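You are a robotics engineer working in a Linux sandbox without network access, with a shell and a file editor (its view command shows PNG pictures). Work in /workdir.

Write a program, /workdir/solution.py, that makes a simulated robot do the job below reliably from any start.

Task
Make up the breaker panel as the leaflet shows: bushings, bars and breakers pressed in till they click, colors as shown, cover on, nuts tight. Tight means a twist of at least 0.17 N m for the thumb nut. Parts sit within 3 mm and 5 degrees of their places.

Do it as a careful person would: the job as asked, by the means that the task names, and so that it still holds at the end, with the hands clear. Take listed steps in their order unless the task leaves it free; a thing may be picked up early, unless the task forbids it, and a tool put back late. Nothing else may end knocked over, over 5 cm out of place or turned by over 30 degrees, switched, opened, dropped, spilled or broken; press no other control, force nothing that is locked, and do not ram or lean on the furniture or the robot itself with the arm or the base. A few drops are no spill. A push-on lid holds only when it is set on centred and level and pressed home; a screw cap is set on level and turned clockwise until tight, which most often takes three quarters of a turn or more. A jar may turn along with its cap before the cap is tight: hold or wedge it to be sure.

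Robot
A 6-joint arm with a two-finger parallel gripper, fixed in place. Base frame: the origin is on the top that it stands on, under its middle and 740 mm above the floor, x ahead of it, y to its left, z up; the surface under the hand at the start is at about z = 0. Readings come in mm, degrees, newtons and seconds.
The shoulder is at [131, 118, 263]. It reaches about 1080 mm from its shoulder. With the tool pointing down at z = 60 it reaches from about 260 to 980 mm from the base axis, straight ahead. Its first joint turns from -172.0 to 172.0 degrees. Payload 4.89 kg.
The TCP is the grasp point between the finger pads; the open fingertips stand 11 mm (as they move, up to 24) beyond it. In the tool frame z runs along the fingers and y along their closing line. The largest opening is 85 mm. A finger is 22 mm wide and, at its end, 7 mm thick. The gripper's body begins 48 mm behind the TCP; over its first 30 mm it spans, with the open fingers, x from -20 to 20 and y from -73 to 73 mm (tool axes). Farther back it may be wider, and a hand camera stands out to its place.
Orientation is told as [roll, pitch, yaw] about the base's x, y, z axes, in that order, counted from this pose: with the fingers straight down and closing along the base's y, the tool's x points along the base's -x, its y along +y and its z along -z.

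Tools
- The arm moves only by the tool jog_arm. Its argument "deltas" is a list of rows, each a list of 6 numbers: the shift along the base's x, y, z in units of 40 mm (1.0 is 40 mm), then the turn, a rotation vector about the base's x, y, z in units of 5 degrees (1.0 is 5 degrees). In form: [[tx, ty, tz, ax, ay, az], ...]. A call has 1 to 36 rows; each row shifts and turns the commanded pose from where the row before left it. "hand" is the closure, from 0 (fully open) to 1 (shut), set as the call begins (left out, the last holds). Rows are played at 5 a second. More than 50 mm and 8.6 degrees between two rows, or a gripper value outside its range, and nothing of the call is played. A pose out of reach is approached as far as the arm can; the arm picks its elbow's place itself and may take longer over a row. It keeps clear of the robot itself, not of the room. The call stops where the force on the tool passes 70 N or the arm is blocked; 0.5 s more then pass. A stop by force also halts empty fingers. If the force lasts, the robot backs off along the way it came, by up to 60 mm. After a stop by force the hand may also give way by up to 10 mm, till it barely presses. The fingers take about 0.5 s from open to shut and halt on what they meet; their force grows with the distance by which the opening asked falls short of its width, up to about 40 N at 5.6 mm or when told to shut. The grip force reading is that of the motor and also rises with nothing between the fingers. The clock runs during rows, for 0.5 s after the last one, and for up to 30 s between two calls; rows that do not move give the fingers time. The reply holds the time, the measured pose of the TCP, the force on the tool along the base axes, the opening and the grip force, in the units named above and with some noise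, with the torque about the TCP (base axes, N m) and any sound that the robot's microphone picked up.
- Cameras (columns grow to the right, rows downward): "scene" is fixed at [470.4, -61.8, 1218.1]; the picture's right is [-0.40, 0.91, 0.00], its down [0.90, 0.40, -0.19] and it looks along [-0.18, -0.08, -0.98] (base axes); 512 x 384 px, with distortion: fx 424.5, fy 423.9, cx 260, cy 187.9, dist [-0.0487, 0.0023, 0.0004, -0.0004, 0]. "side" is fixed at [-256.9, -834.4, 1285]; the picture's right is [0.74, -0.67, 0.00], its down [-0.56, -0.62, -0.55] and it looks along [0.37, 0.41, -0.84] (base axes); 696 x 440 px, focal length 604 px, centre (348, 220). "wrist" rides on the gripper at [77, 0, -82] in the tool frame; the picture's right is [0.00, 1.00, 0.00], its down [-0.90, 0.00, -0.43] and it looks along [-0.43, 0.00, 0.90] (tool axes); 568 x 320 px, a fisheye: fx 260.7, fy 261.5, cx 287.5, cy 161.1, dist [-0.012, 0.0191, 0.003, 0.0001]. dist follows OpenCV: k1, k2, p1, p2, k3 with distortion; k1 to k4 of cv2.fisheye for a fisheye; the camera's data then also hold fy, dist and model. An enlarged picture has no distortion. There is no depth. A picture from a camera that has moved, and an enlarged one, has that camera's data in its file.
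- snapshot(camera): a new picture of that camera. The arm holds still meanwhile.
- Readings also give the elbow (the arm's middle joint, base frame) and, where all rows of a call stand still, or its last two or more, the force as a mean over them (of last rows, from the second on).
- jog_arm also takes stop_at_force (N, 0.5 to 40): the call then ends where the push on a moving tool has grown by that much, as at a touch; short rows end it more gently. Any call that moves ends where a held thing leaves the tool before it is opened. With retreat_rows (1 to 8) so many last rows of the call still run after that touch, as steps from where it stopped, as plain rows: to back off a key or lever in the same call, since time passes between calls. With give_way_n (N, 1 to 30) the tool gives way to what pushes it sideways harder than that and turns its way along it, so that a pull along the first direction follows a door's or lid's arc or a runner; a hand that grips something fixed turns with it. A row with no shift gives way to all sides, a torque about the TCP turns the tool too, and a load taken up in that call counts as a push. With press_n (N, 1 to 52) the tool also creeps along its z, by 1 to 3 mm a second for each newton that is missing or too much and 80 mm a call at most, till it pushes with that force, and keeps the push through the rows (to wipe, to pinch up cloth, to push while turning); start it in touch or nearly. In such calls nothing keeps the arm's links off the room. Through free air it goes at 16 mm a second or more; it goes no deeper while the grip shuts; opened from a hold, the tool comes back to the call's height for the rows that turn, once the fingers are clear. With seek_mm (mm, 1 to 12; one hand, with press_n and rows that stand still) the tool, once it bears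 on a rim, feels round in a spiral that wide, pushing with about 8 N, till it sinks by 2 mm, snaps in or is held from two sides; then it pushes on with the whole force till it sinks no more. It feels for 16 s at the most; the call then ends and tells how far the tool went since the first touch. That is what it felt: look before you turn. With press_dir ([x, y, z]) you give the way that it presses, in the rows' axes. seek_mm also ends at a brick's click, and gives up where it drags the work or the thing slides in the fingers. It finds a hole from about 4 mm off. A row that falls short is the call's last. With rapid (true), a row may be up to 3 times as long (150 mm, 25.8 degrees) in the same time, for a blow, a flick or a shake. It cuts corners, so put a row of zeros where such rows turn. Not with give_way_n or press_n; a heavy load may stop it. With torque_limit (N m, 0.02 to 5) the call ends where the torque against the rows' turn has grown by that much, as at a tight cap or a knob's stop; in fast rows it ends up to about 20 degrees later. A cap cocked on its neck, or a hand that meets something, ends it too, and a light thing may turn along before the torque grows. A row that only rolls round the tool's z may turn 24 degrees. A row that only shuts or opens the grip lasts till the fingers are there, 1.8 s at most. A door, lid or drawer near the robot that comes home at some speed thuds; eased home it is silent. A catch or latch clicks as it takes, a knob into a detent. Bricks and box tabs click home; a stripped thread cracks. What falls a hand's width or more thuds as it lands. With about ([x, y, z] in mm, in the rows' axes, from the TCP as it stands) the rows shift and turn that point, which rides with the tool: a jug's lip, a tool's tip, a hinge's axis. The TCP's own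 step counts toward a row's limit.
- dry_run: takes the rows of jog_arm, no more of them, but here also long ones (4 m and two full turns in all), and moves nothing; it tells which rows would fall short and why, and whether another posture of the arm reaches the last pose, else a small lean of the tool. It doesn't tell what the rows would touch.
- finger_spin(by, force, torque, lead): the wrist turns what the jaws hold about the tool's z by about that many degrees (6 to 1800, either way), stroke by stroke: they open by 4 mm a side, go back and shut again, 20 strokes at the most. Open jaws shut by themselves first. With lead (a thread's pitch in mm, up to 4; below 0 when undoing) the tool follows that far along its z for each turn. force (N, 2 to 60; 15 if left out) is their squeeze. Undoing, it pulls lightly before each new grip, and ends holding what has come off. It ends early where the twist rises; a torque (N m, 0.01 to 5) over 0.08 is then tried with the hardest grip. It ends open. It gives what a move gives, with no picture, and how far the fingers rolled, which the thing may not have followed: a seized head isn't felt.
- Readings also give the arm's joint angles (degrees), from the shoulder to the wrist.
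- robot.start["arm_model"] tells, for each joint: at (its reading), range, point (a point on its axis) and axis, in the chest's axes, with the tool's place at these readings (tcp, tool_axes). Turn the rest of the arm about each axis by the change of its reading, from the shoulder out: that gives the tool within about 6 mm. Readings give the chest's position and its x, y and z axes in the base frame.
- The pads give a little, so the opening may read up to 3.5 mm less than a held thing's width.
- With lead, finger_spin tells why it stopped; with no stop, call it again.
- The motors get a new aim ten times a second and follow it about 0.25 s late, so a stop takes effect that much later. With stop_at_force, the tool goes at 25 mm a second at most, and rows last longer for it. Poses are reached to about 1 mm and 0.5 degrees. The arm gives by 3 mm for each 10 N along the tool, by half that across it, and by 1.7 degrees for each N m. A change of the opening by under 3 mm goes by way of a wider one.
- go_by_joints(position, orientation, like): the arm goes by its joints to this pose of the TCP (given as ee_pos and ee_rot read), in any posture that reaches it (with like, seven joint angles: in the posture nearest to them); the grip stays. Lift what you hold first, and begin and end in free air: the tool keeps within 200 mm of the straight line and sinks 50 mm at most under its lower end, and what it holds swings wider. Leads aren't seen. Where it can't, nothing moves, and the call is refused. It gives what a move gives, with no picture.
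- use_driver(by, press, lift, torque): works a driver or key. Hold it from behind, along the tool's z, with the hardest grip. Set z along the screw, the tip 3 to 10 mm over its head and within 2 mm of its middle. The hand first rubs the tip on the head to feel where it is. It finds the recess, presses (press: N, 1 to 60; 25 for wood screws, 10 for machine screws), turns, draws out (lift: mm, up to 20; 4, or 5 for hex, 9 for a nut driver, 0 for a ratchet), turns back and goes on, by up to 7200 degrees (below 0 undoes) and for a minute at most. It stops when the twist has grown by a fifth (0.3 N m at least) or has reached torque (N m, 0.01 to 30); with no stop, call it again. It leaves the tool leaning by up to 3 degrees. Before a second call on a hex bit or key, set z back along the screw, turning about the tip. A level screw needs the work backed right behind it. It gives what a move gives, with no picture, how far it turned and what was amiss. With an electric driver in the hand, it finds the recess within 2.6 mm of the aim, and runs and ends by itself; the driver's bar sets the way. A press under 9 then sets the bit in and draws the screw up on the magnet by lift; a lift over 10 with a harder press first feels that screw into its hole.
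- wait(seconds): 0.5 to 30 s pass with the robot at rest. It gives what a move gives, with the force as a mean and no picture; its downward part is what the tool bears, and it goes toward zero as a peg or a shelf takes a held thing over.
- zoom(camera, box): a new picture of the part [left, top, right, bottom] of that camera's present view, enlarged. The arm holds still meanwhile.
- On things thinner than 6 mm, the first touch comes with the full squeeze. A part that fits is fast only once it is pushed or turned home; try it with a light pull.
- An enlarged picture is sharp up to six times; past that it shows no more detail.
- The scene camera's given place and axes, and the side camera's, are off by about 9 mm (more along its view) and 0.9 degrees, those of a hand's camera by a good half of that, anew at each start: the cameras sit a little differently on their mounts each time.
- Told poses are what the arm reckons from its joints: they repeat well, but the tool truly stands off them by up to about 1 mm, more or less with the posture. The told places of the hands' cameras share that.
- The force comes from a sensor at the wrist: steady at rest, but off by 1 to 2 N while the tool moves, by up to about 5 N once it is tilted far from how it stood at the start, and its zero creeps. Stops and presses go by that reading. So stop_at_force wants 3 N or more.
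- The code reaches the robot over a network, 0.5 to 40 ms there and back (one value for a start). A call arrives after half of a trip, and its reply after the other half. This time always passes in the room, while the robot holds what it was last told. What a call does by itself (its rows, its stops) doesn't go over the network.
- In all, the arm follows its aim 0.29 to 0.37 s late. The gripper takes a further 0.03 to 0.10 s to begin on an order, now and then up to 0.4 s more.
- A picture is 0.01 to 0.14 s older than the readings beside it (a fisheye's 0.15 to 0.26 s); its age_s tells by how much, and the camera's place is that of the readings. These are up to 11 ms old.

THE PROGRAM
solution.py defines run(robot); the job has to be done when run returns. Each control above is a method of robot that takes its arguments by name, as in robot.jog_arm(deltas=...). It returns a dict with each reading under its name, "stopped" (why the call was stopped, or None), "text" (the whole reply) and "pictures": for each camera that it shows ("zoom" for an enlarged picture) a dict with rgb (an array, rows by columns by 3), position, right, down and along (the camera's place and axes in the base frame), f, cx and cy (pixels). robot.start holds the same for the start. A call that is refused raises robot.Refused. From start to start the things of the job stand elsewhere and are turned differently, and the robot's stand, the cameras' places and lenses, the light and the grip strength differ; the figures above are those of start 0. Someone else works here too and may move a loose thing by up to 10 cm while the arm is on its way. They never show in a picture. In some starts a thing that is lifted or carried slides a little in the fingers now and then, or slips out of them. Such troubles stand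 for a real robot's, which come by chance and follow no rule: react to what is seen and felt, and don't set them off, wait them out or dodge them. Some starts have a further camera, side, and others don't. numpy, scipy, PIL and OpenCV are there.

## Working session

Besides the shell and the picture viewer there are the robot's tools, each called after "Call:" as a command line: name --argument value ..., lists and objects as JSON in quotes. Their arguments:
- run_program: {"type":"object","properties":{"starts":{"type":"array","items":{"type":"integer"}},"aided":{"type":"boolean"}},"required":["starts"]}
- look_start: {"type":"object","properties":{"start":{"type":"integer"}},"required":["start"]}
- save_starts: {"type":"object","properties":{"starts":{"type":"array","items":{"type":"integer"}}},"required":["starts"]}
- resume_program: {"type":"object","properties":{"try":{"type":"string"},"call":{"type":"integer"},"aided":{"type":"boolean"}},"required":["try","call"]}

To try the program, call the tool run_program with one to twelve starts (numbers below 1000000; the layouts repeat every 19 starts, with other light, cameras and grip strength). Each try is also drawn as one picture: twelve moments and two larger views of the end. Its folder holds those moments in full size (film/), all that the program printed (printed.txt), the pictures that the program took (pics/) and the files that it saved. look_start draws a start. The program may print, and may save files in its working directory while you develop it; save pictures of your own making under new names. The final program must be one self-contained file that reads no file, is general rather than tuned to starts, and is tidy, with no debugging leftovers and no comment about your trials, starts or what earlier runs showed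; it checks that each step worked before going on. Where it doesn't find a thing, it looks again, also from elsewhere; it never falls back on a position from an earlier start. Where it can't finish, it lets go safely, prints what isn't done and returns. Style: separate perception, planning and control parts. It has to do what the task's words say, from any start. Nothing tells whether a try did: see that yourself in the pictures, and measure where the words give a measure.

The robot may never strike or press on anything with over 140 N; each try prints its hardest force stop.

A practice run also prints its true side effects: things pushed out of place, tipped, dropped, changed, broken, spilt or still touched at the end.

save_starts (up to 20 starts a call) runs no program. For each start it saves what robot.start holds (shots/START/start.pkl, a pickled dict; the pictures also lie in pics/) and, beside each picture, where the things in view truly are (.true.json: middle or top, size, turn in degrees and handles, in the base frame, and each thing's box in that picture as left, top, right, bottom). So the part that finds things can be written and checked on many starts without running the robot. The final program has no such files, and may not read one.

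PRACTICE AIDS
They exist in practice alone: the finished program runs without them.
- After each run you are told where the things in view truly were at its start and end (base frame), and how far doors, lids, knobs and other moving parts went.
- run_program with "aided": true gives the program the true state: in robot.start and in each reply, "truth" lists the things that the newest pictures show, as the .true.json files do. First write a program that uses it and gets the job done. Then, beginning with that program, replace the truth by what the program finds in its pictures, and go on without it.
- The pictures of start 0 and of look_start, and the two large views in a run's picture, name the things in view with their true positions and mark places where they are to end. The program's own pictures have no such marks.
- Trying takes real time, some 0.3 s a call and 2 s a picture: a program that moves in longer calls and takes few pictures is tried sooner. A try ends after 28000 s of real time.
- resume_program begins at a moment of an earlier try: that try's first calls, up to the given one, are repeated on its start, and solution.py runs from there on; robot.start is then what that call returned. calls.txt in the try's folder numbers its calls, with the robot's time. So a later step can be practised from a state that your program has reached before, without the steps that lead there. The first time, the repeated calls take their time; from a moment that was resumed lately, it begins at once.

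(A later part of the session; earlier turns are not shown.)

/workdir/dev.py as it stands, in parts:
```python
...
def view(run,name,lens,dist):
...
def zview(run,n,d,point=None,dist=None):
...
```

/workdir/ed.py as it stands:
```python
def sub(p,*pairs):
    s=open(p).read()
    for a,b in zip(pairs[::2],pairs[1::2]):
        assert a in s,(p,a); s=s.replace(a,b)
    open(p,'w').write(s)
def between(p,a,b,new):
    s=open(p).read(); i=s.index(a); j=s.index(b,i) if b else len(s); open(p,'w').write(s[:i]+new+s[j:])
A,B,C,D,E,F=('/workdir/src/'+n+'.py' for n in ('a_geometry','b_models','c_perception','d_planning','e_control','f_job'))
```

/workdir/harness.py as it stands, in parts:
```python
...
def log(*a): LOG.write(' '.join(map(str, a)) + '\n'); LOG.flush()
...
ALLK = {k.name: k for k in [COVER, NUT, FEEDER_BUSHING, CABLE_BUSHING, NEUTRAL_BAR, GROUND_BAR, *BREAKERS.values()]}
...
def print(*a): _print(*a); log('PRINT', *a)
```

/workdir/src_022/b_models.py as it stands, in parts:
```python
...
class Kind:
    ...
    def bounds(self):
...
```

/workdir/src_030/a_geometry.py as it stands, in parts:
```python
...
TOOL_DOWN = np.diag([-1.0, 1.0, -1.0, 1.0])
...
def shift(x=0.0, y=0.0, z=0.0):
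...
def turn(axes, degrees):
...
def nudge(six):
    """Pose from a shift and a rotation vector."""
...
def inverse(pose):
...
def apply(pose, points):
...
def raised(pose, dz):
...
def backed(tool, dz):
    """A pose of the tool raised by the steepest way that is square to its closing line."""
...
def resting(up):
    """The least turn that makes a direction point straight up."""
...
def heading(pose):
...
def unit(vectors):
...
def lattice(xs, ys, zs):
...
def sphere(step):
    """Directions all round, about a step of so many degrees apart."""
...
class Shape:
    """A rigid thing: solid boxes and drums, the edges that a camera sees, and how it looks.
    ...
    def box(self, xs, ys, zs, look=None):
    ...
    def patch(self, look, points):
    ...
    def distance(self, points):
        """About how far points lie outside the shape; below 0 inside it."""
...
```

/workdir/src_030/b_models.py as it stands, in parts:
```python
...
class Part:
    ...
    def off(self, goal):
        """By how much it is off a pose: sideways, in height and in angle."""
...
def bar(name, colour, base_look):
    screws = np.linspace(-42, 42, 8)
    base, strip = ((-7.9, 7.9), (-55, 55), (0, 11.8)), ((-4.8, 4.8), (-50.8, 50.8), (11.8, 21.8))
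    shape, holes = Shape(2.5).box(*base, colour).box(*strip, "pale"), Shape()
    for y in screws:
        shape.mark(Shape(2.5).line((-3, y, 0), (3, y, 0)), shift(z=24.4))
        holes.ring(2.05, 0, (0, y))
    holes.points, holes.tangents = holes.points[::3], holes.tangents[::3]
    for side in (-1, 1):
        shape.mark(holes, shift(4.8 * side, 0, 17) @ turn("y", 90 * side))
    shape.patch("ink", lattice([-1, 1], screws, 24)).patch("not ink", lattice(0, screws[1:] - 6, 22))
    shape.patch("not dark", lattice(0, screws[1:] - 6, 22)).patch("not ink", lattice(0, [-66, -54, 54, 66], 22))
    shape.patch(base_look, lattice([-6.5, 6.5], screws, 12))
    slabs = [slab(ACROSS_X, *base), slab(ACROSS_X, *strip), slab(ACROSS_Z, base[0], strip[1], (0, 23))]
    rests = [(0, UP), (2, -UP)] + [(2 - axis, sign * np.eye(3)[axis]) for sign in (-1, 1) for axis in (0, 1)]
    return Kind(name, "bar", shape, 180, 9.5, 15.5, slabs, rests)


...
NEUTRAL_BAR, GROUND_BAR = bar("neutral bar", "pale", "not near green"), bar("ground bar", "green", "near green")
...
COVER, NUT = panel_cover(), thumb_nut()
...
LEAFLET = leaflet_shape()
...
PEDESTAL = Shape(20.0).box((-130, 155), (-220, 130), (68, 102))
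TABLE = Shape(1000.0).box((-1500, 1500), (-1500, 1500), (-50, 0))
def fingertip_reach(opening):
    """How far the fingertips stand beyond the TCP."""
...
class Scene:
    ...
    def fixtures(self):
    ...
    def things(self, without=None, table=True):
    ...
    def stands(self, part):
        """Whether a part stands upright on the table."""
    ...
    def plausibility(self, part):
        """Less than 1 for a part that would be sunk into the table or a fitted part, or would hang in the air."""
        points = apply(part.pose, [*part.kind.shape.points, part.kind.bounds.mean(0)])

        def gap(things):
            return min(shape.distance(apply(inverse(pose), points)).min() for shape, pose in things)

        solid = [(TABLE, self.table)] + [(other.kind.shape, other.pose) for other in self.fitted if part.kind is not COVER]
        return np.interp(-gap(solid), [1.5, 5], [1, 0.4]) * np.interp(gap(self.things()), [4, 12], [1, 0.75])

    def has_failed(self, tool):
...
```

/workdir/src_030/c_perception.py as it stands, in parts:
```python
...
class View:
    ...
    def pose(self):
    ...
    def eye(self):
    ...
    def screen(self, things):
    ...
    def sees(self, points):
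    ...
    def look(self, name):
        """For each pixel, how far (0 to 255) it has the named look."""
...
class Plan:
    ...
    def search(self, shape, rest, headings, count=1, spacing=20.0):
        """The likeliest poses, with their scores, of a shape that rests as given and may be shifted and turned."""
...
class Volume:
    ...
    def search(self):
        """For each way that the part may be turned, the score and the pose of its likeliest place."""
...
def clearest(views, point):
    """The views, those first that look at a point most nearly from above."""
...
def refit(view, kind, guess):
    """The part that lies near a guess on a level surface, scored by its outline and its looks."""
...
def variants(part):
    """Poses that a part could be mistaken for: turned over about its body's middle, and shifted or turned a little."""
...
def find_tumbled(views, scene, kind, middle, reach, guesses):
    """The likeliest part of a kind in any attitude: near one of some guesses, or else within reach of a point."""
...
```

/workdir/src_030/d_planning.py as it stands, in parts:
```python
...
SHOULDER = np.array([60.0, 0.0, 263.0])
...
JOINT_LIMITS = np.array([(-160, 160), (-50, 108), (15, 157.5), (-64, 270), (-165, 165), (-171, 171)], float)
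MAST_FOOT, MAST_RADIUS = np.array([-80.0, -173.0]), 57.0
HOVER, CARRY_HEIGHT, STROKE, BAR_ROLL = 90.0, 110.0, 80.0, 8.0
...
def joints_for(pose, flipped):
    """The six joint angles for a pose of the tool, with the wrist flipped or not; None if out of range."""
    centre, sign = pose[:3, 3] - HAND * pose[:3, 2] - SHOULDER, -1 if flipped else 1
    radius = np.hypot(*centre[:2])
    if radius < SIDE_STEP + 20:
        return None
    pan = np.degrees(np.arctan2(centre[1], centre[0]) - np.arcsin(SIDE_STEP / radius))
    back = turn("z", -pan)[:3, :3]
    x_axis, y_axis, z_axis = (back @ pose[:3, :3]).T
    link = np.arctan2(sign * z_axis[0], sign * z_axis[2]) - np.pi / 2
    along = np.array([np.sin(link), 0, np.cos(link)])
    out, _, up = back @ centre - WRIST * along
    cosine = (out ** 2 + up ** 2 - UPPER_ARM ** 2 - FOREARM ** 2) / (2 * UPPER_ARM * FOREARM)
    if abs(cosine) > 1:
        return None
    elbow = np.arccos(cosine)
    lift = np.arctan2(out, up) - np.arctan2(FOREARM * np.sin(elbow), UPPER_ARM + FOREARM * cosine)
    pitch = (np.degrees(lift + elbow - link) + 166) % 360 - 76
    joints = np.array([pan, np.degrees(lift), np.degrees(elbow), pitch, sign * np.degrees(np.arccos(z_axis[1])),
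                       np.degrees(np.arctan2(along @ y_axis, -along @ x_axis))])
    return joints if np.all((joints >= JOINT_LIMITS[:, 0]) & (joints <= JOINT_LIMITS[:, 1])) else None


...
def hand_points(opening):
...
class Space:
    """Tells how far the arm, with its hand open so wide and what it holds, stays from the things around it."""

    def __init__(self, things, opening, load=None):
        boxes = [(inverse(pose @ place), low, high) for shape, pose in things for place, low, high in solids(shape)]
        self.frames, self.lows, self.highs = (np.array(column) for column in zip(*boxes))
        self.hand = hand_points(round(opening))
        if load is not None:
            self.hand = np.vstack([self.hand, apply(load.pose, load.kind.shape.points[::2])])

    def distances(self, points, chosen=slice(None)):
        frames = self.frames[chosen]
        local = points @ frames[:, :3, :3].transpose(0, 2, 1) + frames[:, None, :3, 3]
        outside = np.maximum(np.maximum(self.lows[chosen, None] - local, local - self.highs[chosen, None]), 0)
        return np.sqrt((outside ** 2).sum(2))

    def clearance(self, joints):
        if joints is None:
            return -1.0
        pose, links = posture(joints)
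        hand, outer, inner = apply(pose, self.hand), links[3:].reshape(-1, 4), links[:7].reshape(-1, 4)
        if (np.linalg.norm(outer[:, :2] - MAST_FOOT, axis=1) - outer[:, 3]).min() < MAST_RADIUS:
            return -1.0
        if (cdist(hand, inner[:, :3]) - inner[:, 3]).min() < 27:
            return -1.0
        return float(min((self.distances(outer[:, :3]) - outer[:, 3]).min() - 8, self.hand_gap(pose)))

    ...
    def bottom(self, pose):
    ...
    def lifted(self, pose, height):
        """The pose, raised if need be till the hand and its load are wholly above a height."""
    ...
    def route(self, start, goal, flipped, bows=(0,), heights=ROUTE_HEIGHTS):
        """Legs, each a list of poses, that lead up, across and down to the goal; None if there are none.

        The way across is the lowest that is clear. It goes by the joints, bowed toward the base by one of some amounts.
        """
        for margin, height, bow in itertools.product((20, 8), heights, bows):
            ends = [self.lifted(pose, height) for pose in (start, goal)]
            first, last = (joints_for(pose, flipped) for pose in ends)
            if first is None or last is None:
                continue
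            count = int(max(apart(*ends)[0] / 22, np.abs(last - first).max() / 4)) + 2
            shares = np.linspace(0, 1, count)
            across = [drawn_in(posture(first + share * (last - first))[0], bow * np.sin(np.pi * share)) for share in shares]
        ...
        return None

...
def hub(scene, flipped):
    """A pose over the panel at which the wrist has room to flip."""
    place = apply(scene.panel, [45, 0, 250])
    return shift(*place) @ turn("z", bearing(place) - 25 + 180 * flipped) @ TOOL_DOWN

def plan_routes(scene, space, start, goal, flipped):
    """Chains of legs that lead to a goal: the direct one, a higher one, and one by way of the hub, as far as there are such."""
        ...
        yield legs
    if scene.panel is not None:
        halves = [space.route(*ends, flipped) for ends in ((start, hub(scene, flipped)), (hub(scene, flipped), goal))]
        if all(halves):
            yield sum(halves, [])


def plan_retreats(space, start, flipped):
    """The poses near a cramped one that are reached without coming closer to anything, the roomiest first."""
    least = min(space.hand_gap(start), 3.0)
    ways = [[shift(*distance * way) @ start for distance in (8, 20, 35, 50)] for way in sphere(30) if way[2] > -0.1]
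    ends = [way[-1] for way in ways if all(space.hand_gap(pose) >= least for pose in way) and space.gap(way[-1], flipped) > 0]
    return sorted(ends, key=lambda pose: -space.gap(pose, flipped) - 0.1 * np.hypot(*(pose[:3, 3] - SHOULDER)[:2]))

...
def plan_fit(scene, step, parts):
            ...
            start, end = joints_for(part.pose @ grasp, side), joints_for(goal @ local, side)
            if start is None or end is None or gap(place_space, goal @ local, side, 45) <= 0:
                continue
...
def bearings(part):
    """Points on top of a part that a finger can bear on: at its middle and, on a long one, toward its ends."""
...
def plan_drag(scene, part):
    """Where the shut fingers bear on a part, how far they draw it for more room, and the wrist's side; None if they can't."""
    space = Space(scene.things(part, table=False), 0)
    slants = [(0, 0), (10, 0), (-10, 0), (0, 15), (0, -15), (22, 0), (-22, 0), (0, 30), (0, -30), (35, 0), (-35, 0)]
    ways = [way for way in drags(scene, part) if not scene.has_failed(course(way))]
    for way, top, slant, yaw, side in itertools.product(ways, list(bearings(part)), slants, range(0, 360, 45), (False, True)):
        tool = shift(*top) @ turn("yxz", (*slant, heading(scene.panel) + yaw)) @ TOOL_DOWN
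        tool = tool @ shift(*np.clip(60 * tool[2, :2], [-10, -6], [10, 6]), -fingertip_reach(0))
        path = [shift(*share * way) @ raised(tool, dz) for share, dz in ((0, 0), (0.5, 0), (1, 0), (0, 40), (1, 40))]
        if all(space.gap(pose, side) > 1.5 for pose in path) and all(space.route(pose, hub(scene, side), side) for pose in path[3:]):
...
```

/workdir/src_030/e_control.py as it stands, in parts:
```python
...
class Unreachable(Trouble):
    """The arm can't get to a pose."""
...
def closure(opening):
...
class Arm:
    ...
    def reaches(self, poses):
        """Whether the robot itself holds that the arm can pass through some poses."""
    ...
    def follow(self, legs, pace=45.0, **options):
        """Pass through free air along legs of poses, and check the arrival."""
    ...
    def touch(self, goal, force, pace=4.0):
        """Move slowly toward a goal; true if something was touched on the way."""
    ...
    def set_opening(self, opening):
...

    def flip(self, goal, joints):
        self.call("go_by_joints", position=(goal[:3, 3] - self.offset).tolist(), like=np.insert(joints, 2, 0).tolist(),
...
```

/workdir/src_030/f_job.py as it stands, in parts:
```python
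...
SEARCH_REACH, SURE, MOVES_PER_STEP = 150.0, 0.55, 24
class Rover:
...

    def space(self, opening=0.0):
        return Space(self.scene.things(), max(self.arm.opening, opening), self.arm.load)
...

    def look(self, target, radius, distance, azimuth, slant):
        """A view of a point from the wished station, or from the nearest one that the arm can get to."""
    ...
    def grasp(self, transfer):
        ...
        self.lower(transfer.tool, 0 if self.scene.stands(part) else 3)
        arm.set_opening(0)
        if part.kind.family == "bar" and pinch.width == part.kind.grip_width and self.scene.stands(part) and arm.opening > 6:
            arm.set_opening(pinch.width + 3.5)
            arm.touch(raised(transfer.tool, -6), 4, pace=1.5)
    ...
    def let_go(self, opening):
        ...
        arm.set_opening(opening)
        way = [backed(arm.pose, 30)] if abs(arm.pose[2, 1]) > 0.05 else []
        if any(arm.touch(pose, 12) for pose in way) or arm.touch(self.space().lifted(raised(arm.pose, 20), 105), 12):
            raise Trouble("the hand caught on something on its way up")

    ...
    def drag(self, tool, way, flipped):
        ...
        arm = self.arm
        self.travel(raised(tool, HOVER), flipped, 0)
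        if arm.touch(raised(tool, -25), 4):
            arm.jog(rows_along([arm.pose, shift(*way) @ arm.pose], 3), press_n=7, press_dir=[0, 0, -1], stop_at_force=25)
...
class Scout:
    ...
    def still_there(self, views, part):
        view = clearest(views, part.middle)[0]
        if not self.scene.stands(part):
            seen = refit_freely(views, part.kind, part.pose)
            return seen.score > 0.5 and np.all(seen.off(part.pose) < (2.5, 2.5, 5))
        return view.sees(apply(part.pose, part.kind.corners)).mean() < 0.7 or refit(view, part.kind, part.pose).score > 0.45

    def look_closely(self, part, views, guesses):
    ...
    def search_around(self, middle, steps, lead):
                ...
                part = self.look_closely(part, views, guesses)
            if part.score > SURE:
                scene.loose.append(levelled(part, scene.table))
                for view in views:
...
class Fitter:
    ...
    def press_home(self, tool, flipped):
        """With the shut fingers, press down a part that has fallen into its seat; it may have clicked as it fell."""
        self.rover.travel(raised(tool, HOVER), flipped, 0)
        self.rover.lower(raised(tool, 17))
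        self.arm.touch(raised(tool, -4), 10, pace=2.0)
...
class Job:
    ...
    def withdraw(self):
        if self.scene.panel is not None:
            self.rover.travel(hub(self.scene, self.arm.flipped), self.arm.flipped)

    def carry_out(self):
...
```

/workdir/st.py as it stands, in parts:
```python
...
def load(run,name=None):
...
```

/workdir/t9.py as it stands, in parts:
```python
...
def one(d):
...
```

```bash
cd /workdir && cat > p1.py <<'EOF'
from ed import *
# --- planning: slack, limits, retreats
sub(D,
'''    """The six joint angles for a pose of the tool, with the wrist flipped or not; None if out of range."""''',
'''    """The six joint angles for a pose of the tool, with the wrist flipped or not; None if it is out of reach."""''',
'''    joints = np.array([pan, np.degrees(lift), np.degrees(elbow), pitch, sign * np.degrees(np.arccos(z_axis[1])),
                       np.degrees(np.arctan2(along @ y_axis, -along @ x_axis))])
    return joints if np.all((joints >= JOINT_LIMITS[:, 0]) & (joints <= JOINT_LIMITS[:, 1])) else None
''',
'''    return np.array([pan, np.degrees(lift), np.degrees(elbow), pitch, sign * np.degrees(np.arccos(z_axis[1])),
                     np.degrees(np.arctan2(along @ y_axis, -along @ x_axis))])


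def leeway(joints):
    """How far the joints are from the nearest of their limits."""
    return -180.0 if joints is None else float(np.minimum(joints - JOINT_LIMITS[:, 0], JOINT_LIMITS[:, 1] - joints).min())
''',
'''    """Tells how far the arm, with its hand open so wide and what it holds, stays from the things around it."""

    def __init__(self, things, opening, load=None):
''',
'''    """Tells how far the arm, with its hand open so wide and what it holds, stays from the things around it.

    With some slack it may come that much nearer to the robot's own body, which the robot keeps clear of anyway.
    """

    def __init__(self, things, opening, load=None, slack=0.0):
''',
'''        self.hand = hand_points(round(opening))
''','''        self.hand, self.slack = hand_points(round(opening)), slack
''',
'''        if joints is None:
            return -1.0
        pose, links''','''        if leeway(joints) < -self.slack / 4:
            return -1.0
        pose, links''',
'.min() < MAST_RADIUS:','.min() < MAST_RADIUS - self.slack:',
'.min() < 27:','.min() < 27 - self.slack:',
'''            if first is None or last is None:
                continue''','''            if min(leeway(first), leeway(last)) < -self.slack / 4:
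                continue''',
'''    """A pose over the panel at which the wrist has room to flip."""
    place = apply(scene.panel, [45, 0, 250])
''','''    """A pose in free air, over the panel once that is known, at which the wrist has room to flip."""
    place = SHOULDER + [400, 0, 130] if scene.panel is None else apply(scene.panel, [45, 0, 245])
''',
'''    if scene.panel is not None:
        halves = [space.route(*ends, flipped) for ends in ((start, hub(scene, flipped)), (hub(scene, flipped), goal))]
        if all(halves):
            yield sum(halves, [])
''','''    halves = [space.route(*ends, flipped) for ends in ((start, hub(scene, flipped)), (hub(scene, flipped), goal))]
    if all(halves):
        yield sum(halves, [])
''',
''' for way in sphere(30) if way[2] > -0.1]''',''' for way in sphere(30)]''',
'''    return sorted(ends, key=lambda pose: -space.gap(pose, flipped) - 0.1 * np.hypot(*(pose[:3, 3] - SHOULDER)[:2]))''',
'''    return sorted(ends, key=lambda pose: -space.gap(pose, flipped) - 3 * min(10, leeway(joints_for(pose, flipped)))
                  - 0.1 * np.hypot(*(pose[:3, 3] - SHOULDER)[:2]))''',
'''            if start is None or end is None or gap(place_space''','''            if min(leeway(start), leeway(end)) < 0 or gap(place_space''',
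'''    slants = [(0, 0), (10, 0), (-10, 0), (0, 15), (0, -15), (22, 0), (-22, 0), (0, 30), (0, -30), (35, 0), (-35, 0)]
''','''    stances = [turn("yx", slant) @ TOOL_DOWN for slant in lattice([0, 10, -10, 22, -22, 35, -35], [0, 15, -15, 30, -30], 0)[:, :2] if 0 in slant]
    stances = [stance @ shift(*np.clip(60 * stance[2, :2], [-10, -6], [10, 6])) for stance in sorted(stances, key=lambda one: one[2, 2])]
    stances += [shift(aside) @ TOOL_DOWN for aside in (8, 12)]
''',
'''    for way, top, slant, yaw, side in itertools.product(ways, list(bearings(part)), slants, range(0, 360, 45), (False, True)):
        tool = shift(*top) @ turn("yxz", (*slant, heading(scene.panel) + yaw)) @ TOOL_DOWN
        tool = tool @ shift(*np.clip(60 * tool[2, :2], [-10, -6], [10, 6]), -fingertip_reach(0))
''','''    for way, top, stance, yaw, side in itertools.product(ways, list(bearings(part)), stances, range(0, 360, 45), (False, True)):
        tool = shift(*top) @ turn("z", heading(scene.panel) + yaw) @ stance @ shift(z=-fingertip_reach(0))
''')
between(F,'    def space(self, opening=0.0):','    def look(self, target','''    def space(self, opening=0.0, slack=0.0):
        return Space(self.scene.things(), max(self.arm.opening, opening), self.arm.load, slack)

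    def route(self, goal, opening=0.0):
        arm = self.arm
        routes = (legs for slack in (0, 10) for legs in plan_routes(self.scene, self.space(opening, slack), arm.pose, goal, arm.flipped))
        return next((legs for legs in routes if arm.reaches(sum(legs, []))), None)

    def get_clear(self):
        """Get out of a posture from which no way leads to the hub; false if it isn't such a one."""
        arm, home = self.arm, hub(self.scene, self.arm.flipped)
        if self.route(home):
            return False
        roomier = next((pose for pose in plan_retreats(self.space(), arm.pose, arm.flipped) if arm.reaches([pose])), None)
        if roomier is not None:
            arm.touch(roomier, 10)
        if not self.route(home) and not arm.touch(self.space().lifted(arm.pose, 170), 10) and self.space().bottom(arm.pose) > 160:
            arm.go_by_joints(home, joints_for(home, arm.flipped))
        return True

    def flip(self):
        """Bring the wrist to its other side."""
        arm, flipped = self.arm, self.arm.flipped
        goal = hub(self.scene, not flipped)
        for dz in (0, -20, 10):
            self.travel(raised(hub(self.scene, flipped), dz), flipped)
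            try:
                return arm.go_by_joints(raised(goal, dz), joints_for(raised(goal, dz), not flipped))
            except Trouble as trouble:
                print(f"flipping the wrist: {trouble}")
        raise Unreachable("the wrist can't be flipped")

    def travel(self, goal, flipped=False, opening=None):
        arm = self.arm
        if flipped != arm.flipped:
            self.flip()
        legs = self.route(goal, opening or 0) or (self.get_clear() and self.route(goal, opening or 0))
        if not legs:
            raise Unreachable("no clear way for the arm")
        arm.follow(legs, 32.0 if arm.load else 45.0, **({} if opening is None else {"hand": closure(opening)}))

''')
sub(F,
'''        way = [backed(arm.pose, 30)] if abs(arm.pose[2, 1]) > 0.05 else []
        if any(arm.touch(pose, 12) for pose in way) or arm.touch(self.space().lifted(raised(arm.pose, 20), 105), 12):
''','''        if self.space().bottom(arm.pose) > 130:
            return
        way = [backed(arm.pose, 30)] if abs(arm.pose[2, 1]) > 0.05 else []
        if any(arm.touch(pose, 12) for pose in way) or arm.touch(self.space().lifted(raised(arm.pose, 20), 105), 12):
''',
'''        self.travel(raised(tool, HOVER), flipped, 0)
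        if arm.touch(raised(tool, -25), 4):''','''        arm.set_opening(0)
        self.travel(raised(tool, 40), flipped)
        if arm.touch(raised(tool, -25), 4):''',
'''        self.rover.travel(raised(tool, HOVER), flipped, 0)
''','''        self.arm.set_opening(0)
        self.rover.travel(raised(tool, HOVER), flipped)
''',
'''        view = clearest(views, part.middle)[0]
        if not self.scene.stands(part):''','''        if not self.scene.stands(part):''',
'''        return view.sees(apply(part.pose, part.kind.corners)).mean() < 0.7 or refit(view, part.kind, part.pose).score > 0.45
''','''        views = [view for view in clearest(views, part.middle) if view.sees(apply(part.pose, part.kind.corners)).mean() > 0.7]
        return not views or any(refit(view, part.kind, part.pose).score > 0.45 for view in views[:2])
''',
'''            if part.score > SURE:
''','''            expected = kind is lead.kind and np.all(part.off(lead.pose) < (6, 3, 10))
            if part.score > SURE - 0.12 * expected:
''',
'''        if self.scene.panel is not None:
            self.rover.travel(hub(self.scene, self.arm.flipped), self.arm.flipped)
''','''        self.rover.travel(hub(self.scene, self.arm.flipped), self.arm.flipped)
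''')
sub(E,'def flip(self, goal, joints):','def go_by_joints(self, goal, joints):')
sub(B,
'''    shape.patch(base_look, lattice([-6.5, 6.5], screws, 12))
''','''    shape.patch(base_look, lattice([-6.5, 6.5], screws, 12))
    shape.coats.append((base_look, Shape().box(*base), lattice([-6.5, 6.5], screws, 10)))
''',
'''        """Less than 1 for a part that would be sunk into the table or a fitted part, or would hang in the air."""
        points = apply(part.pose, [*part.kind.shape.points, part.kind.bounds.mean(0)])

        def gap(things):
            return min(shape.distance(apply(inverse(pose), points)).min() for shape, pose in things)

        solid = [(TABLE, self.table)] + [(other.kind.shape, other.pose) for other in self.fitted if part.kind is not COVER]
        return np.interp(-gap(solid), [1.5, 5], [1, 0.4]) * np.interp(gap(self.things()), [4, 12], [1, 0.75])
''','''        """Less than 1 for a part that would be sunk into the table or a fitted part, or would lack support on some side."""
        points = apply(part.pose, [*part.kind.shape.points, part.kind.bounds.mean(0)])

        def gaps(things):
            return np.min([shape.distance(apply(inverse(pose), points)) for shape, pose in things], axis=0)

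        solid = [(TABLE, self.table)] + [(other.kind.shape, other.pose) for other in self.fitted if part.kind is not COVER]
        beneath = gaps([thing for thing in self.things() if thing[0] is not LEAFLET])
        hanging = max(beneath[(points - part.middle) @ turn("z", angle)[:3, 0] > -8].min() for angle in range(0, 360, 30))
        return np.interp(-gaps(solid).min(), [1.5, 5], [1, 0.4]) * np.interp(hanging, [4, 12], [1, 0.7])
''')
EOF
python p1.py && sed -n 1,75p src/a_geometry.py && grep -n "joints_for" src/*.py && cat t10.py | head -50
```

```text
"""Assemble the kitchen breaker panel from its leaflet.

The parts of this file: geometry, models, perception, planning, control, the job.
Lengths are in mm, angles in degrees, forces in N; poses are 4 x 4 matrices in the base frame.
"""
import copy
import functools
import itertools
from collections import Counter
from dataclasses import dataclass, field, replace

import cv2
import numpy as np
from scipy.optimize import least_squares
from scipy.spatial import ConvexHull
from scipy.spatial.distance import cdist
from scipy.spatial.transform import Rotation, Slerp


# ======================================================================================
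# Geometry
# ======================================================================================

TOOL_DOWN = np.diag([-1.0, 1.0, -1.0, 1.0])
UP = np.array([0.0, 0.0, 1.0])


def shift(x=0.0, y=0.0, z=0.0):
    pose = np.eye(4)
    pose[:3, 3] = x, y, z
    return pose


def turn(axes, degrees):
    pose = np.eye(4)
    pose[:3, :3] = Rotation.from_euler(axes, degrees, degrees=True).as_matrix()
    return pose


def nudge(six):
    """Pose from a shift and a rotation vector."""
    pose = shift(*six[:3])
    pose[:3, :3] = Rotation.from_rotvec(six[3:], degrees=True).as_matrix()
    return pose


def inverse(pose):
    return np.linalg.inv(pose)


def apply(pose, points):
    return np.asarray(points, float) @ pose[:3, :3].T + pose[:3, 3]


def raised(pose, dz):
    return shift(z=dz) @ pose


def backed(tool, dz):
    """A pose of the tool raised by the steepest way that is square to its closing line."""
    way = UP - tool[2, 1] * tool[:3, 1]
    return shift(*(dz * way / way[2])) @ tool


def resting(up):
    """The least turn that makes a direction point straight up."""
    pose = np.eye(4)
    pose[:3, :3] = Rotation.align_vectors(UP, up)[0].as_matrix()
    return pose


def heading(pose):
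    return float(np.degrees(np.arctan2(pose[1, 0], pose[0, 0])))


src/d_planning.py:16:def joints_for(pose, flipped):
src/d_planning.py:120:        return self.clearance(joints_for(pose, flipped))
src/d_planning.py:136:            first, last = (joints_for(pose, flipped) for pose in ends)
src/d_planning.py:178:    return sorted(ends, key=lambda pose: -space.gap(pose, flipped) - 3 * min(10, leeway(joints_for(pose, flipped)))
src/d_planning.py:327:            start, end = joints_for(part.pose @ grasp, side), joints_for(goal @ local, side)
src/f_job.py:38:            arm.go_by_joints(home, joints_for(home, arm.flipped))
src/f_job.py:48:                return arm.go_by_joints(raised(goal, dz), joints_for(raised(goal, dz), not flipped))
from t9 import *
def two(d):
    sc,vs=prep(d,'far'); k=ALLK[d['kind']]; tr=d['truth'][0]; t=time.time(); ws=views_of(d,'near')
    near=[(s,p) for s,p in sc.things(table=False) if np.hypot(*(p[:2,3]-d['at'][:2]))<330]
    for v in vs+ws: v.screen(near)
    a=find_tumbled(vs,k,np.r_[d['at'][:2],sc.table[2,3]],150); t1=time.time()
    b=find_tumbled(ws+vs[:1]+vs[3:],k,np.r_[np.array(tr['centre'][:2])+7,sc.table[2,3]],36)
    pickle.dump([(a.score,a.pose),(b.score,b.pose)],open(f'cache/{d["id"]}f.pkl','wb'))
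    return f"{d['id']} {k.name[:6]} t{t1-t:.0f}+{time.time()-t1:.0f} far {a.score:.2f} {np.round(err(k,a.pose,tr))} near {b.score:.2f} {np.round(err(k,b.pose,tr))}"
if __name__=='__main__':
    with Pool(2) as P: print('\n'.join(P.map(two,tumbled(),1)))
```

```bash
cd /workdir && cat > t30.py <<'EOF'
from st import *
import collections
seen=set(); n=collections.Counter()
for f in sorted(glob.glob('/workdir/runs/02[5-9]_*/log.txt')+glob.glob('/workdir/runs/03*/log.txt')):
    run=f.split('/')[-2]
    # poses from the log, scene from the nearest state
    st=None
    for l in open(f):
        m=re.match(r'SAVED (a\d+)',l)
        if m: st=m[1]
        m=re.search(r"FIND_TUMBLED \(36, .*?'(.*?) \[(.*?)\] up \[(.*?)\] h (\S+) s (\S+)'",l)
        if not m or not st or float(m[5])<0.42: continue
        try: sc,steps,d=load(run,st)
        except Exception as e: continue
        k=ALLK[m[1]]; mid=np.array(m[2].split(),float); up=unit(np.array(m[3].split(),float)); h=float(m[4])
        if abs(up[0])>0.9: n['skip']+=1; continue
        R=resting(up); R=turn('z',h-heading(R))@R
        p=Part(k,shift(*(mid-apply(R,k.bounds.mean(0))))@R); pl=sc.plausibility(p); n[pl>0.97]+=1
        if pl<=0.97: print(run,st,k.name,mid,up.round(2),m[5],round(pl,2))
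print(n)
EOF
python t30.py
```

```text
026_start38 a2 red breaker [ 517.9 -376.3   34.1] [-0.65  0.   -0.76] 0.61 0.96
027_start38 a1 red breaker [ 518.1 -376.2   34.1] [-0.65 -0.   -0.76] 0.61 0.96
027_start38 a5 red breaker [ 509.6 -388.8   34. ] [-0.64 -0.01 -0.76] 0.72 0.9
028_start40 a5 cable bushing [ 368.2 -139.2   29.7] [ 0.01 -0.01 -1.  ] 0.48 0.41
028_start40 a5 cable bushing [ 368.1 -194.8   27. ] [-0.02 -0.03 -1.  ] 0.46 0.68
028_start40 a9 cable bushing [505.7 195.5  12.5] [-0.03 -0.99 -0.14] 0.87 0.96
028_start40 a17 yellow breaker [ 307.3 -480.1   29.7] [-0.    0.82  0.58] 0.83 0.94
028_start40 a17 white breaker [ 293.9 -571.6   25.8] [-0.01  0.9   0.43] 0.77 0.96
028_start40 a17 green breaker [ 270.1 -514.8   28.7] [0.01 0.83 0.56] 0.76 0.8
028_start40 a19 green breaker [ 274.9 -496.1   11.7] [-0.02  1.   -0.03] 0.83 0.93
028_start40 a20 yellow breaker [ 241.1 -111.5   71.8] [-0.76 -0.06 -0.65] 0.43 0.83
028_start44 a11 neutral bar [201.  327.8  22.3] [0.21 0.   0.98] 0.56 0.87
028_start47 a22 yellow breaker [ 243.4 -258.3   72.6] [ 0.06 -0.48 -0.87] 0.42 0.8
028_start50 a8 ground bar [ 169.  -448.3    5.7] [-0.03 -0.   -1.  ] 0.65 0.4
030_start39 a2 neutral bar [ 215.4 -183.9   46.2] [-0.06  0.2   0.98] 0.44 0.84
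030_start39 a2 neutral bar [ 213.9 -177.7   58.8] [-0.88  0.42  0.22] 0.49 0.86
030_start39 a3 neutral bar [ 216.2 -188.6   47.8] [0.14 0.39 0.91] 0.48 0.91
030_start43 a2 neutral bar [ 249.7 -257.4   62.9] [0.04 0.22 0.97] 0.54 0.7
030_start43 a3 neutral bar [ 249.4 -259.7   57.4] [-0.04 -0.22  0.97] 0.47 0.79
030_start43 a3 neutral bar [ 478.5 -284.4   31.6] [-0.27  0.    0.96] 0.54 0.7
030_start43 a4 neutral bar [ 531.1 -273.9   99. ] [-0.73  0.64  0.23] 0.57 0.7
030_start43 a5 neutral bar [ 527.5 -285.4  110.2] [ 0.86 -0.51  0.05] 0.51 0.7
030_start43 a6 neutral bar [ 534.3 -344.4  120.6] [-0.88  0.47 -0.09] 0.44 0.7
030_start43 a8 neutral bar [ 485.9 -329.    22.9] [ 0.31 -0.    0.95] 0.51 0.81
030_start43 a8 neutral bar [ 531.2 -283.6  100.3] [ 0.73  0.6  -0.32] 0.56 0.7
030_start43 a9 neutral bar [ 527.9 -278.2  109.6] [0.22 0.75 0.63] 0.45 0.7
030_start43 a9 neutral bar [ 531.9 -280.8   99.1] [ 0.55  0.77 -0.32] 0.56 0.7
030_start46 a7 ground bar [400.5 326.1  54.2] [-0.  1. -0.] 0.48 0.91
030_start46 a7 ground bar [400.5 326.   54.3] [-0.  1. -0.] 0.48 0.93
030_start49 a10 ground bar [500.7 225.2  54. ] [-0.  1.  0.] 0.49 0.91
030_start49 a10 ground bar [500.8 225.2  54.3] [ 0. -1.  0.] 0.50 0.96
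030_start49 a10 ground bar [500.7 225.4  54.2] [-0.  1.  0.] 0.54 0.95
Counter({np.True_: 126, 'skip': 49, np.False_: 32})
```

```bash
cd /workdir && cat t9.py | head -30; cat > t31.py <<'EOF'
from st import *
for run,a,ns,far in (('030_start42','a3',(172,176,180),(156,)),('030_start42','a3',(144,148,152),(128,)),):
    sc,steps,d=load(run,a)
    vs=[zview(run,n,d,dist=230 if n in ns else 340)[0] for n in ns+far]
    for v in vs: v.screen(sc.fixtures())
    for k in (NEUTRAL_BAR,GROUND_BAR):
        sc.loose=[p for p in sc.loose if p.kind.family!='bar']
        mid=np.array([147,-548,12.]) if ns[0]==172 else np.array([100,-402,55.])
        p=find_tumbled(vs,sc,k,mid,36,[]); print(k.name,p.middle,p.pose[2,:3],p.score)
sc,steps,d=load('030_start45'); print(d['lead'][0]); p=Part(ALLK[d['lead'][0]],d['lead'][1]); sc.loose.append(p); t=time.time(); r=plan_drag(sc,p); print(p.middle, r and (r[0][:3,3],r[0][:3,2],r[1],r[2]),time.time()-t)
sc,steps,d=load('030_start40','a3')
def P(p,r): return shift(*p)@turn('xyz',r)@TOOL_DOWN
s=P([374.0, -224.3, 278.7], [0.1, 0.4, 120.8])
for sl in (0,10): print(sl,[len(l) for l in plan_routes(sc,Space(sc.things(),85,None,sl),s,hub(sc,True),True)])
print([(e[:3,3]-s[:3,3]).round() for e in plan_retreats(Space(sc.things(),85),s,True)[:4]], [joints_for(raised(hub(sc,True),dz),True) for dz in (0,-20,10)],[Space(sc.things(),85).gap(raised(hub(sc,f),dz),f) for dz in (0,-20,10) for f in (0,1)])
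sc.panel=None; print(Space([(PEDESTAL,np.eye(4))],85).gap(hub(sc,False),False))
EOF
python t31.py
```

```text
from t8 import *
from multiprocessing import Pool
cv2.setNumThreads(1)
def one(d):
    sc,vs,k,hits,ts=coarse(d); tr=d['truth'][0]
    pickle.dump(hits[:1500],open(f'cache/{d["id"]}.pkl','wb'))
    good=[i for i,(s,p) in enumerate(hits) if err(k,p,tr)[0]<9 and err(k,p,tr)[1]<14]
    return f"{d['id']} {k.name[:6]} d{np.hypot(*(d['at'][:2]-tr['centre'][:2])):.0f} t{sum(ts):.0f} rank {good[:2]} {round(hits[0][0])}/{good and round(hits[good[0]][0])}"
def tumbled(): return [d for d in cases() if d['truth'] and (d['truth'][0]['tilt']>0 or d['truth'][0]['centre'][2] not in (11,12,37)) and (len(sys.argv)<2 or d['id'] in sys.argv[1:])]
if __name__=='__main__':
    with Pool(2) as P: print(' | '.join(P.map(one,tumbled(),1)))
neutral bar [ 149.12 -542.79   11.07] [ 0.1   0.01 -1.  ] 0.37803711442229593
ground bar [ 147.36 -548.74   11.97] [ 0. -0.  1.] 0.759085866741935
neutral bar [ 100.67 -388.15   57.01] [-0.2   0.96 -0.18] 0.20970240650339833
ground bar [  65.39 -416.95   16.99] [0.2  0.09 0.98] 0.05051427861841599
ground bar
[ 204.8  -276.64   35.04] (array([ 217.46, -276.34,   71.13]), array([ 0.,  0., -1.]), array([ 9.43, -9.38,  0.  ]), False) 3.127331495285034
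0 []
10 [3, 3, 6]
[array([  4., -10., -49.]), array([-16.,   8., -47.]), array([ 22.,   6., -44.]), array([-14., -23., -42.])] [array([-57.57,   9.32, 110.5 , -60.18, -90.  ,   1.55]), array([-57.57,  10.83, 112.09, -57.09, -90.  ,   1.55]), array([-57.57,   8.62, 109.66, -61.71, -90.  ,   1.55])] [60.0, 60.0, 60.0, 60.0, 60.0, 60.0]
60.0
```

```bash
cd /workdir && cat > t32.py <<'EOF'
from st import *
from multiprocessing import Pool
cv2.setNumThreads(1)
def cases():
    for f in sorted(glob.glob('/workdir/runs/030*/log.txt')):
        run=f.split('/')[-2]; st=None; z=[]; far=None; k=0
        for l in open(f):
            m=re.match(r'SAVED (a\d+)',l)
            if m: st=m[1]
            m=re.match(r'(\d+) zoom picture<look<views_of<search',l)
            if m: z.append(int(m[1]))
            m=re.search(r"FIND_TUMBLED \((\S+), array\(\[(.*?)\]\), '(.*?) \[(.*?)\] up \[(.*?)\] h (\S+) s (\S+)'",l)
            if not m: continue
            if m[1]!='36': far=(z[-4:],np.array(m[2].split(','),float),float(m[7]))
            elif float(m[7])>0.62 and k<2: k+=1; yield run,st,far,m[3],np.array(m[4].split(),float),np.array(m[5].split(),float),float(m[7])
def one(c):
    run,st,(zs,mid,old),name,true,up,s=c
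    sc,steps,d=load(run,st); vs=[zview(run,n,d,dist=340)[0] for n in zs]
    for v in vs: v.screen(sc.fixtures()+[(p.kind.shape,p.pose) for p in sc.loose])
    p=find_tumbled(vs,sc,ALLK[name],mid,150,[])
    return f'{run} {st} {name[:3]} {true} old {old} new {p.score:.2f} err {np.linalg.norm(p.middle-true):.1f} upz {p.pose[2,2]:.2f}/{up[2]}'
if __name__=='__main__':
    with Pool(2) as P: print('\n'.join(P.map(one,list(cases()),1)))
EOF
OMP_NUM_THREADS=1 OPENBLAS_NUM_THREADS=1 python t32.py
```

```text
030_start39 a6 neu [ 206.4 -191.    32.1] old 0.59 new 0.40 err 15.8 upz 0.14/-0.15
030_start39 a8 neu [ 205.8 -191.1   32.1] old 0.61 new 0.26 err 54.8 upz 0.90/-0.19
030_start40 a2 neu [ 219.9 -118.    37.8] old 0.76 new 0.61 err 3.9 upz 0.84/0.98
030_start41 a2 neu [ 209.2 -138.4   26.2] old 0.54 new 0.49 err 13.8 upz 0.96/-0.91
030_start42 a2 neu [  84.6 -376.8    7.7] old 0.81 new 0.78 err 0.6 upz -0.04/-0.02
030_start42 a3 neu [ 147.3 -548.7   11.9] old 0.62 new 0.39 err 18.8 upz 0.17/1.0
030_start44 a2 neu [ 227.7 -246.8   32.9] old 0.71 new 0.71 err 1.7 upz 0.12/-0.06
030_start44 a3 neu [ 239.3 -246.4   33.8] old 0.5 new 0.50 err 4.9 upz -0.95/-0.9
030_start45 a3 neu [232.7 -80.7  38.7] old 0.86 new 0.86 err 0.6 upz -0.02/-0.02
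030_start45 a4 neu [ 169.3 -575.3   54.9] old 0.52 new 0.45 err 70.0 upz 0.32/-0.0
030_start46 a2 neu [ 101.5 -343.8    7.6] old 0.71 new 0.70 err 0.5 upz -0.00/-0.0
030_start46 a6 gro [ 138.7 -381.5    7.6] old 0.57 new 0.59 err 0.9 upz 0.03/-0.0
030_start47 a3 neu [ 224.6 -123.9   36. ] old 0.84 new 0.84 err 0.4 upz 1.00/1.0
030_start48 a2 neu [ 218.3 -191.4   39.7] old 0.48 new 0.50 err 5.7 upz 0.31/1.0
030_start48 a3 neu [ 226.  -199.7   39. ] old 0.8 new 0.49 err 7.8 upz 0.24/1.0
030_start49 a2 neu [ 217.5 -191.1   37.9] old 0.66 new 0.64 err 4.5 upz 0.94/1.0
030_start49 a3 neu [ 227.7 -201.7   38.9] old 0.84 new 0.57 err 4.0 upz 0.24/1.0
030_start50 a2 neu [ 221.  -132.5   33.6] old 0.83 new 0.82 err 0.4 upz -0.01/-0.04
030_start50 a3 neu [ 225.3 -140.8   33.5] old 0.84 new 0.83 err 0.4 upz -0.02/-0.05
```

```bash
cd /workdir && sed 's/^def cases/for k in (NEUTRAL_BAR,GROUND_BAR): k.shape.coats.pop()\ndef cases/' t32.py > t33.py && OMP_NUM_THREADS=1 OPENBLAS_NUM_THREADS=1 python t33.py | cut -d' ' -f1,2,3 --complement | sed 's/.*old/old/' | paste -sd'|'
```

```text
old 0.59 new 0.43 err 9.4 upz 0.34/-0.15|old 0.61 new 0.31 err 40.0 upz 0.95/-0.19|old 0.76 new 0.62 err 3.9 upz 0.84/0.98|old 0.54 new 0.41 err 27.5 upz 0.96/-0.91|old 0.81 new 0.78 err 0.6 upz -0.04/-0.02|old 0.62 new 0.51 err 2.9 upz 1.00/1.0|old 0.71 new 0.72 err 1.7 upz 0.12/-0.06|old 0.5 new 0.50 err 4.9 upz -0.95/-0.9|old 0.86 new 0.86 err 0.6 upz -0.02/-0.02|old 0.52 new 0.52 err 77.0 upz 1.00/-0.0|old 0.71 new 0.71 err 0.5 upz -0.00/-0.0|old 0.57 new 0.30 err 6.7 upz -0.75/-0.0|old 0.84 new 0.61 err 4.4 upz 0.92/1.0|old 0.48 new 0.54 err 5.1 upz 0.86/1.0|old 0.8 new 0.80 err 0.4 upz 1.00/1.0|old 0.66 new 0.60 err 2.2 upz 0.82/1.0|old 0.84 new 0.57 err 4.0 upz 0.24/1.0|old 0.83 new 0.83 err 0.4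 upz -0.01/-0.04|old 0.84 new 0.84 err 0.4 upz -0.02/-0.05
```

```bash
cd /workdir && python - <<'EOF'
from ed import *
between(C,'def variants(part):','def best_of','''def variants(part):
    """Poses that a part could be mistaken for: turned over about its body or a bar's strip, and shifted or turned a little."""
    kind = part.kind
    pivots = [shift(*box.mean(0)) for box in kind.shape.boxes[:1 + (kind.family == "bar")] or [kind.bounds]]
    flips = [nudge(np.r_[0, 0, 0, spin]) for spin in Rotation.create_group("O").as_rotvec(degrees=True)]
    steps = [nudge(sign * six) for six in np.diag([7, 7, 7] + [600 / kind.size] * 3) for sign in (-1, 1)]
    extent = np.abs(apply(inverse(pivots[0]), kind.corners)).max(0)
    flips = [flip for flip in flips if np.all(np.abs(flip[:3, :3]) @ extent < 2 * extent) and kind is not COVER]
    if kind.family == "bar":
        flips = [turn("y", angle) for angle in range(0, 360, 45)]
    return [part.pose @ pivot @ move @ inverse(pivot) for pivot, move in [*itertools.product(pivots, flips), *itertools.product(pivots[:1], steps)]]


''')
EOF
OMP_NUM_THREADS=1 OPENBLAS_NUM_THREADS=1 python t32.py | sed 's/.*old/old/' | paste -sd'|'
```

```text
old 0.59 new 0.40 err 15.8 upz 0.14/-0.15|old 0.61 new 0.34 err 43.8 upz -0.54/-0.19|old 0.76 new 0.67 err 1.8 upz 0.99/0.98|old 0.54 new 0.50 err 9.7 upz -0.20/-0.91|old 0.81 new 0.76 err 0.6 upz -0.04/-0.02|old 0.62 new 0.38 err 18.8 upz 0.17/1.0|old 0.71 new 0.71 err 1.7 upz 0.12/-0.06|old 0.5 new 0.71 err 0.8 upz -0.84/-0.9|old 0.86 new 0.86 err 0.6 upz -0.02/-0.02|old 0.52 new 0.45 err 70.0 upz 0.32/-0.0|old 0.71 new 0.70 err 0.5 upz -0.00/-0.0|old 0.57 new 0.59 err 0.9 upz 0.03/-0.0|old 0.84 new 0.84 err 0.4 upz 1.00/1.0|old 0.48 new 0.84 err 0.9 upz 1.00/1.0|old 0.8 new 0.49 err 7.8 upz 0.24/1.0|old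 0.66 new 0.84 err 2.1 upz 1.00/1.0|old 0.84 new 0.64 err 4.5 upz 1.00/1.0|old 0.83 new 0.82 err 0.4 upz -0.01/-0.04|old 0.84 new 0.83 err 0.4 upz -0.02/-0.05
```

```bash
cd /workdir && sed -i '$d' e10.py && echo "SKIP, PDROP, LIMIT, SPAN = [], 0.12 * (IDX % 3 > 0), 3900, (0.35, 1.0)" >> e10.py && python build.py e10.py && python -m pyflakes solution.py 2>/dev/null | head; python -c "import ast;ast.parse(open('solution.py').read())"
```

```text
(no output)
```

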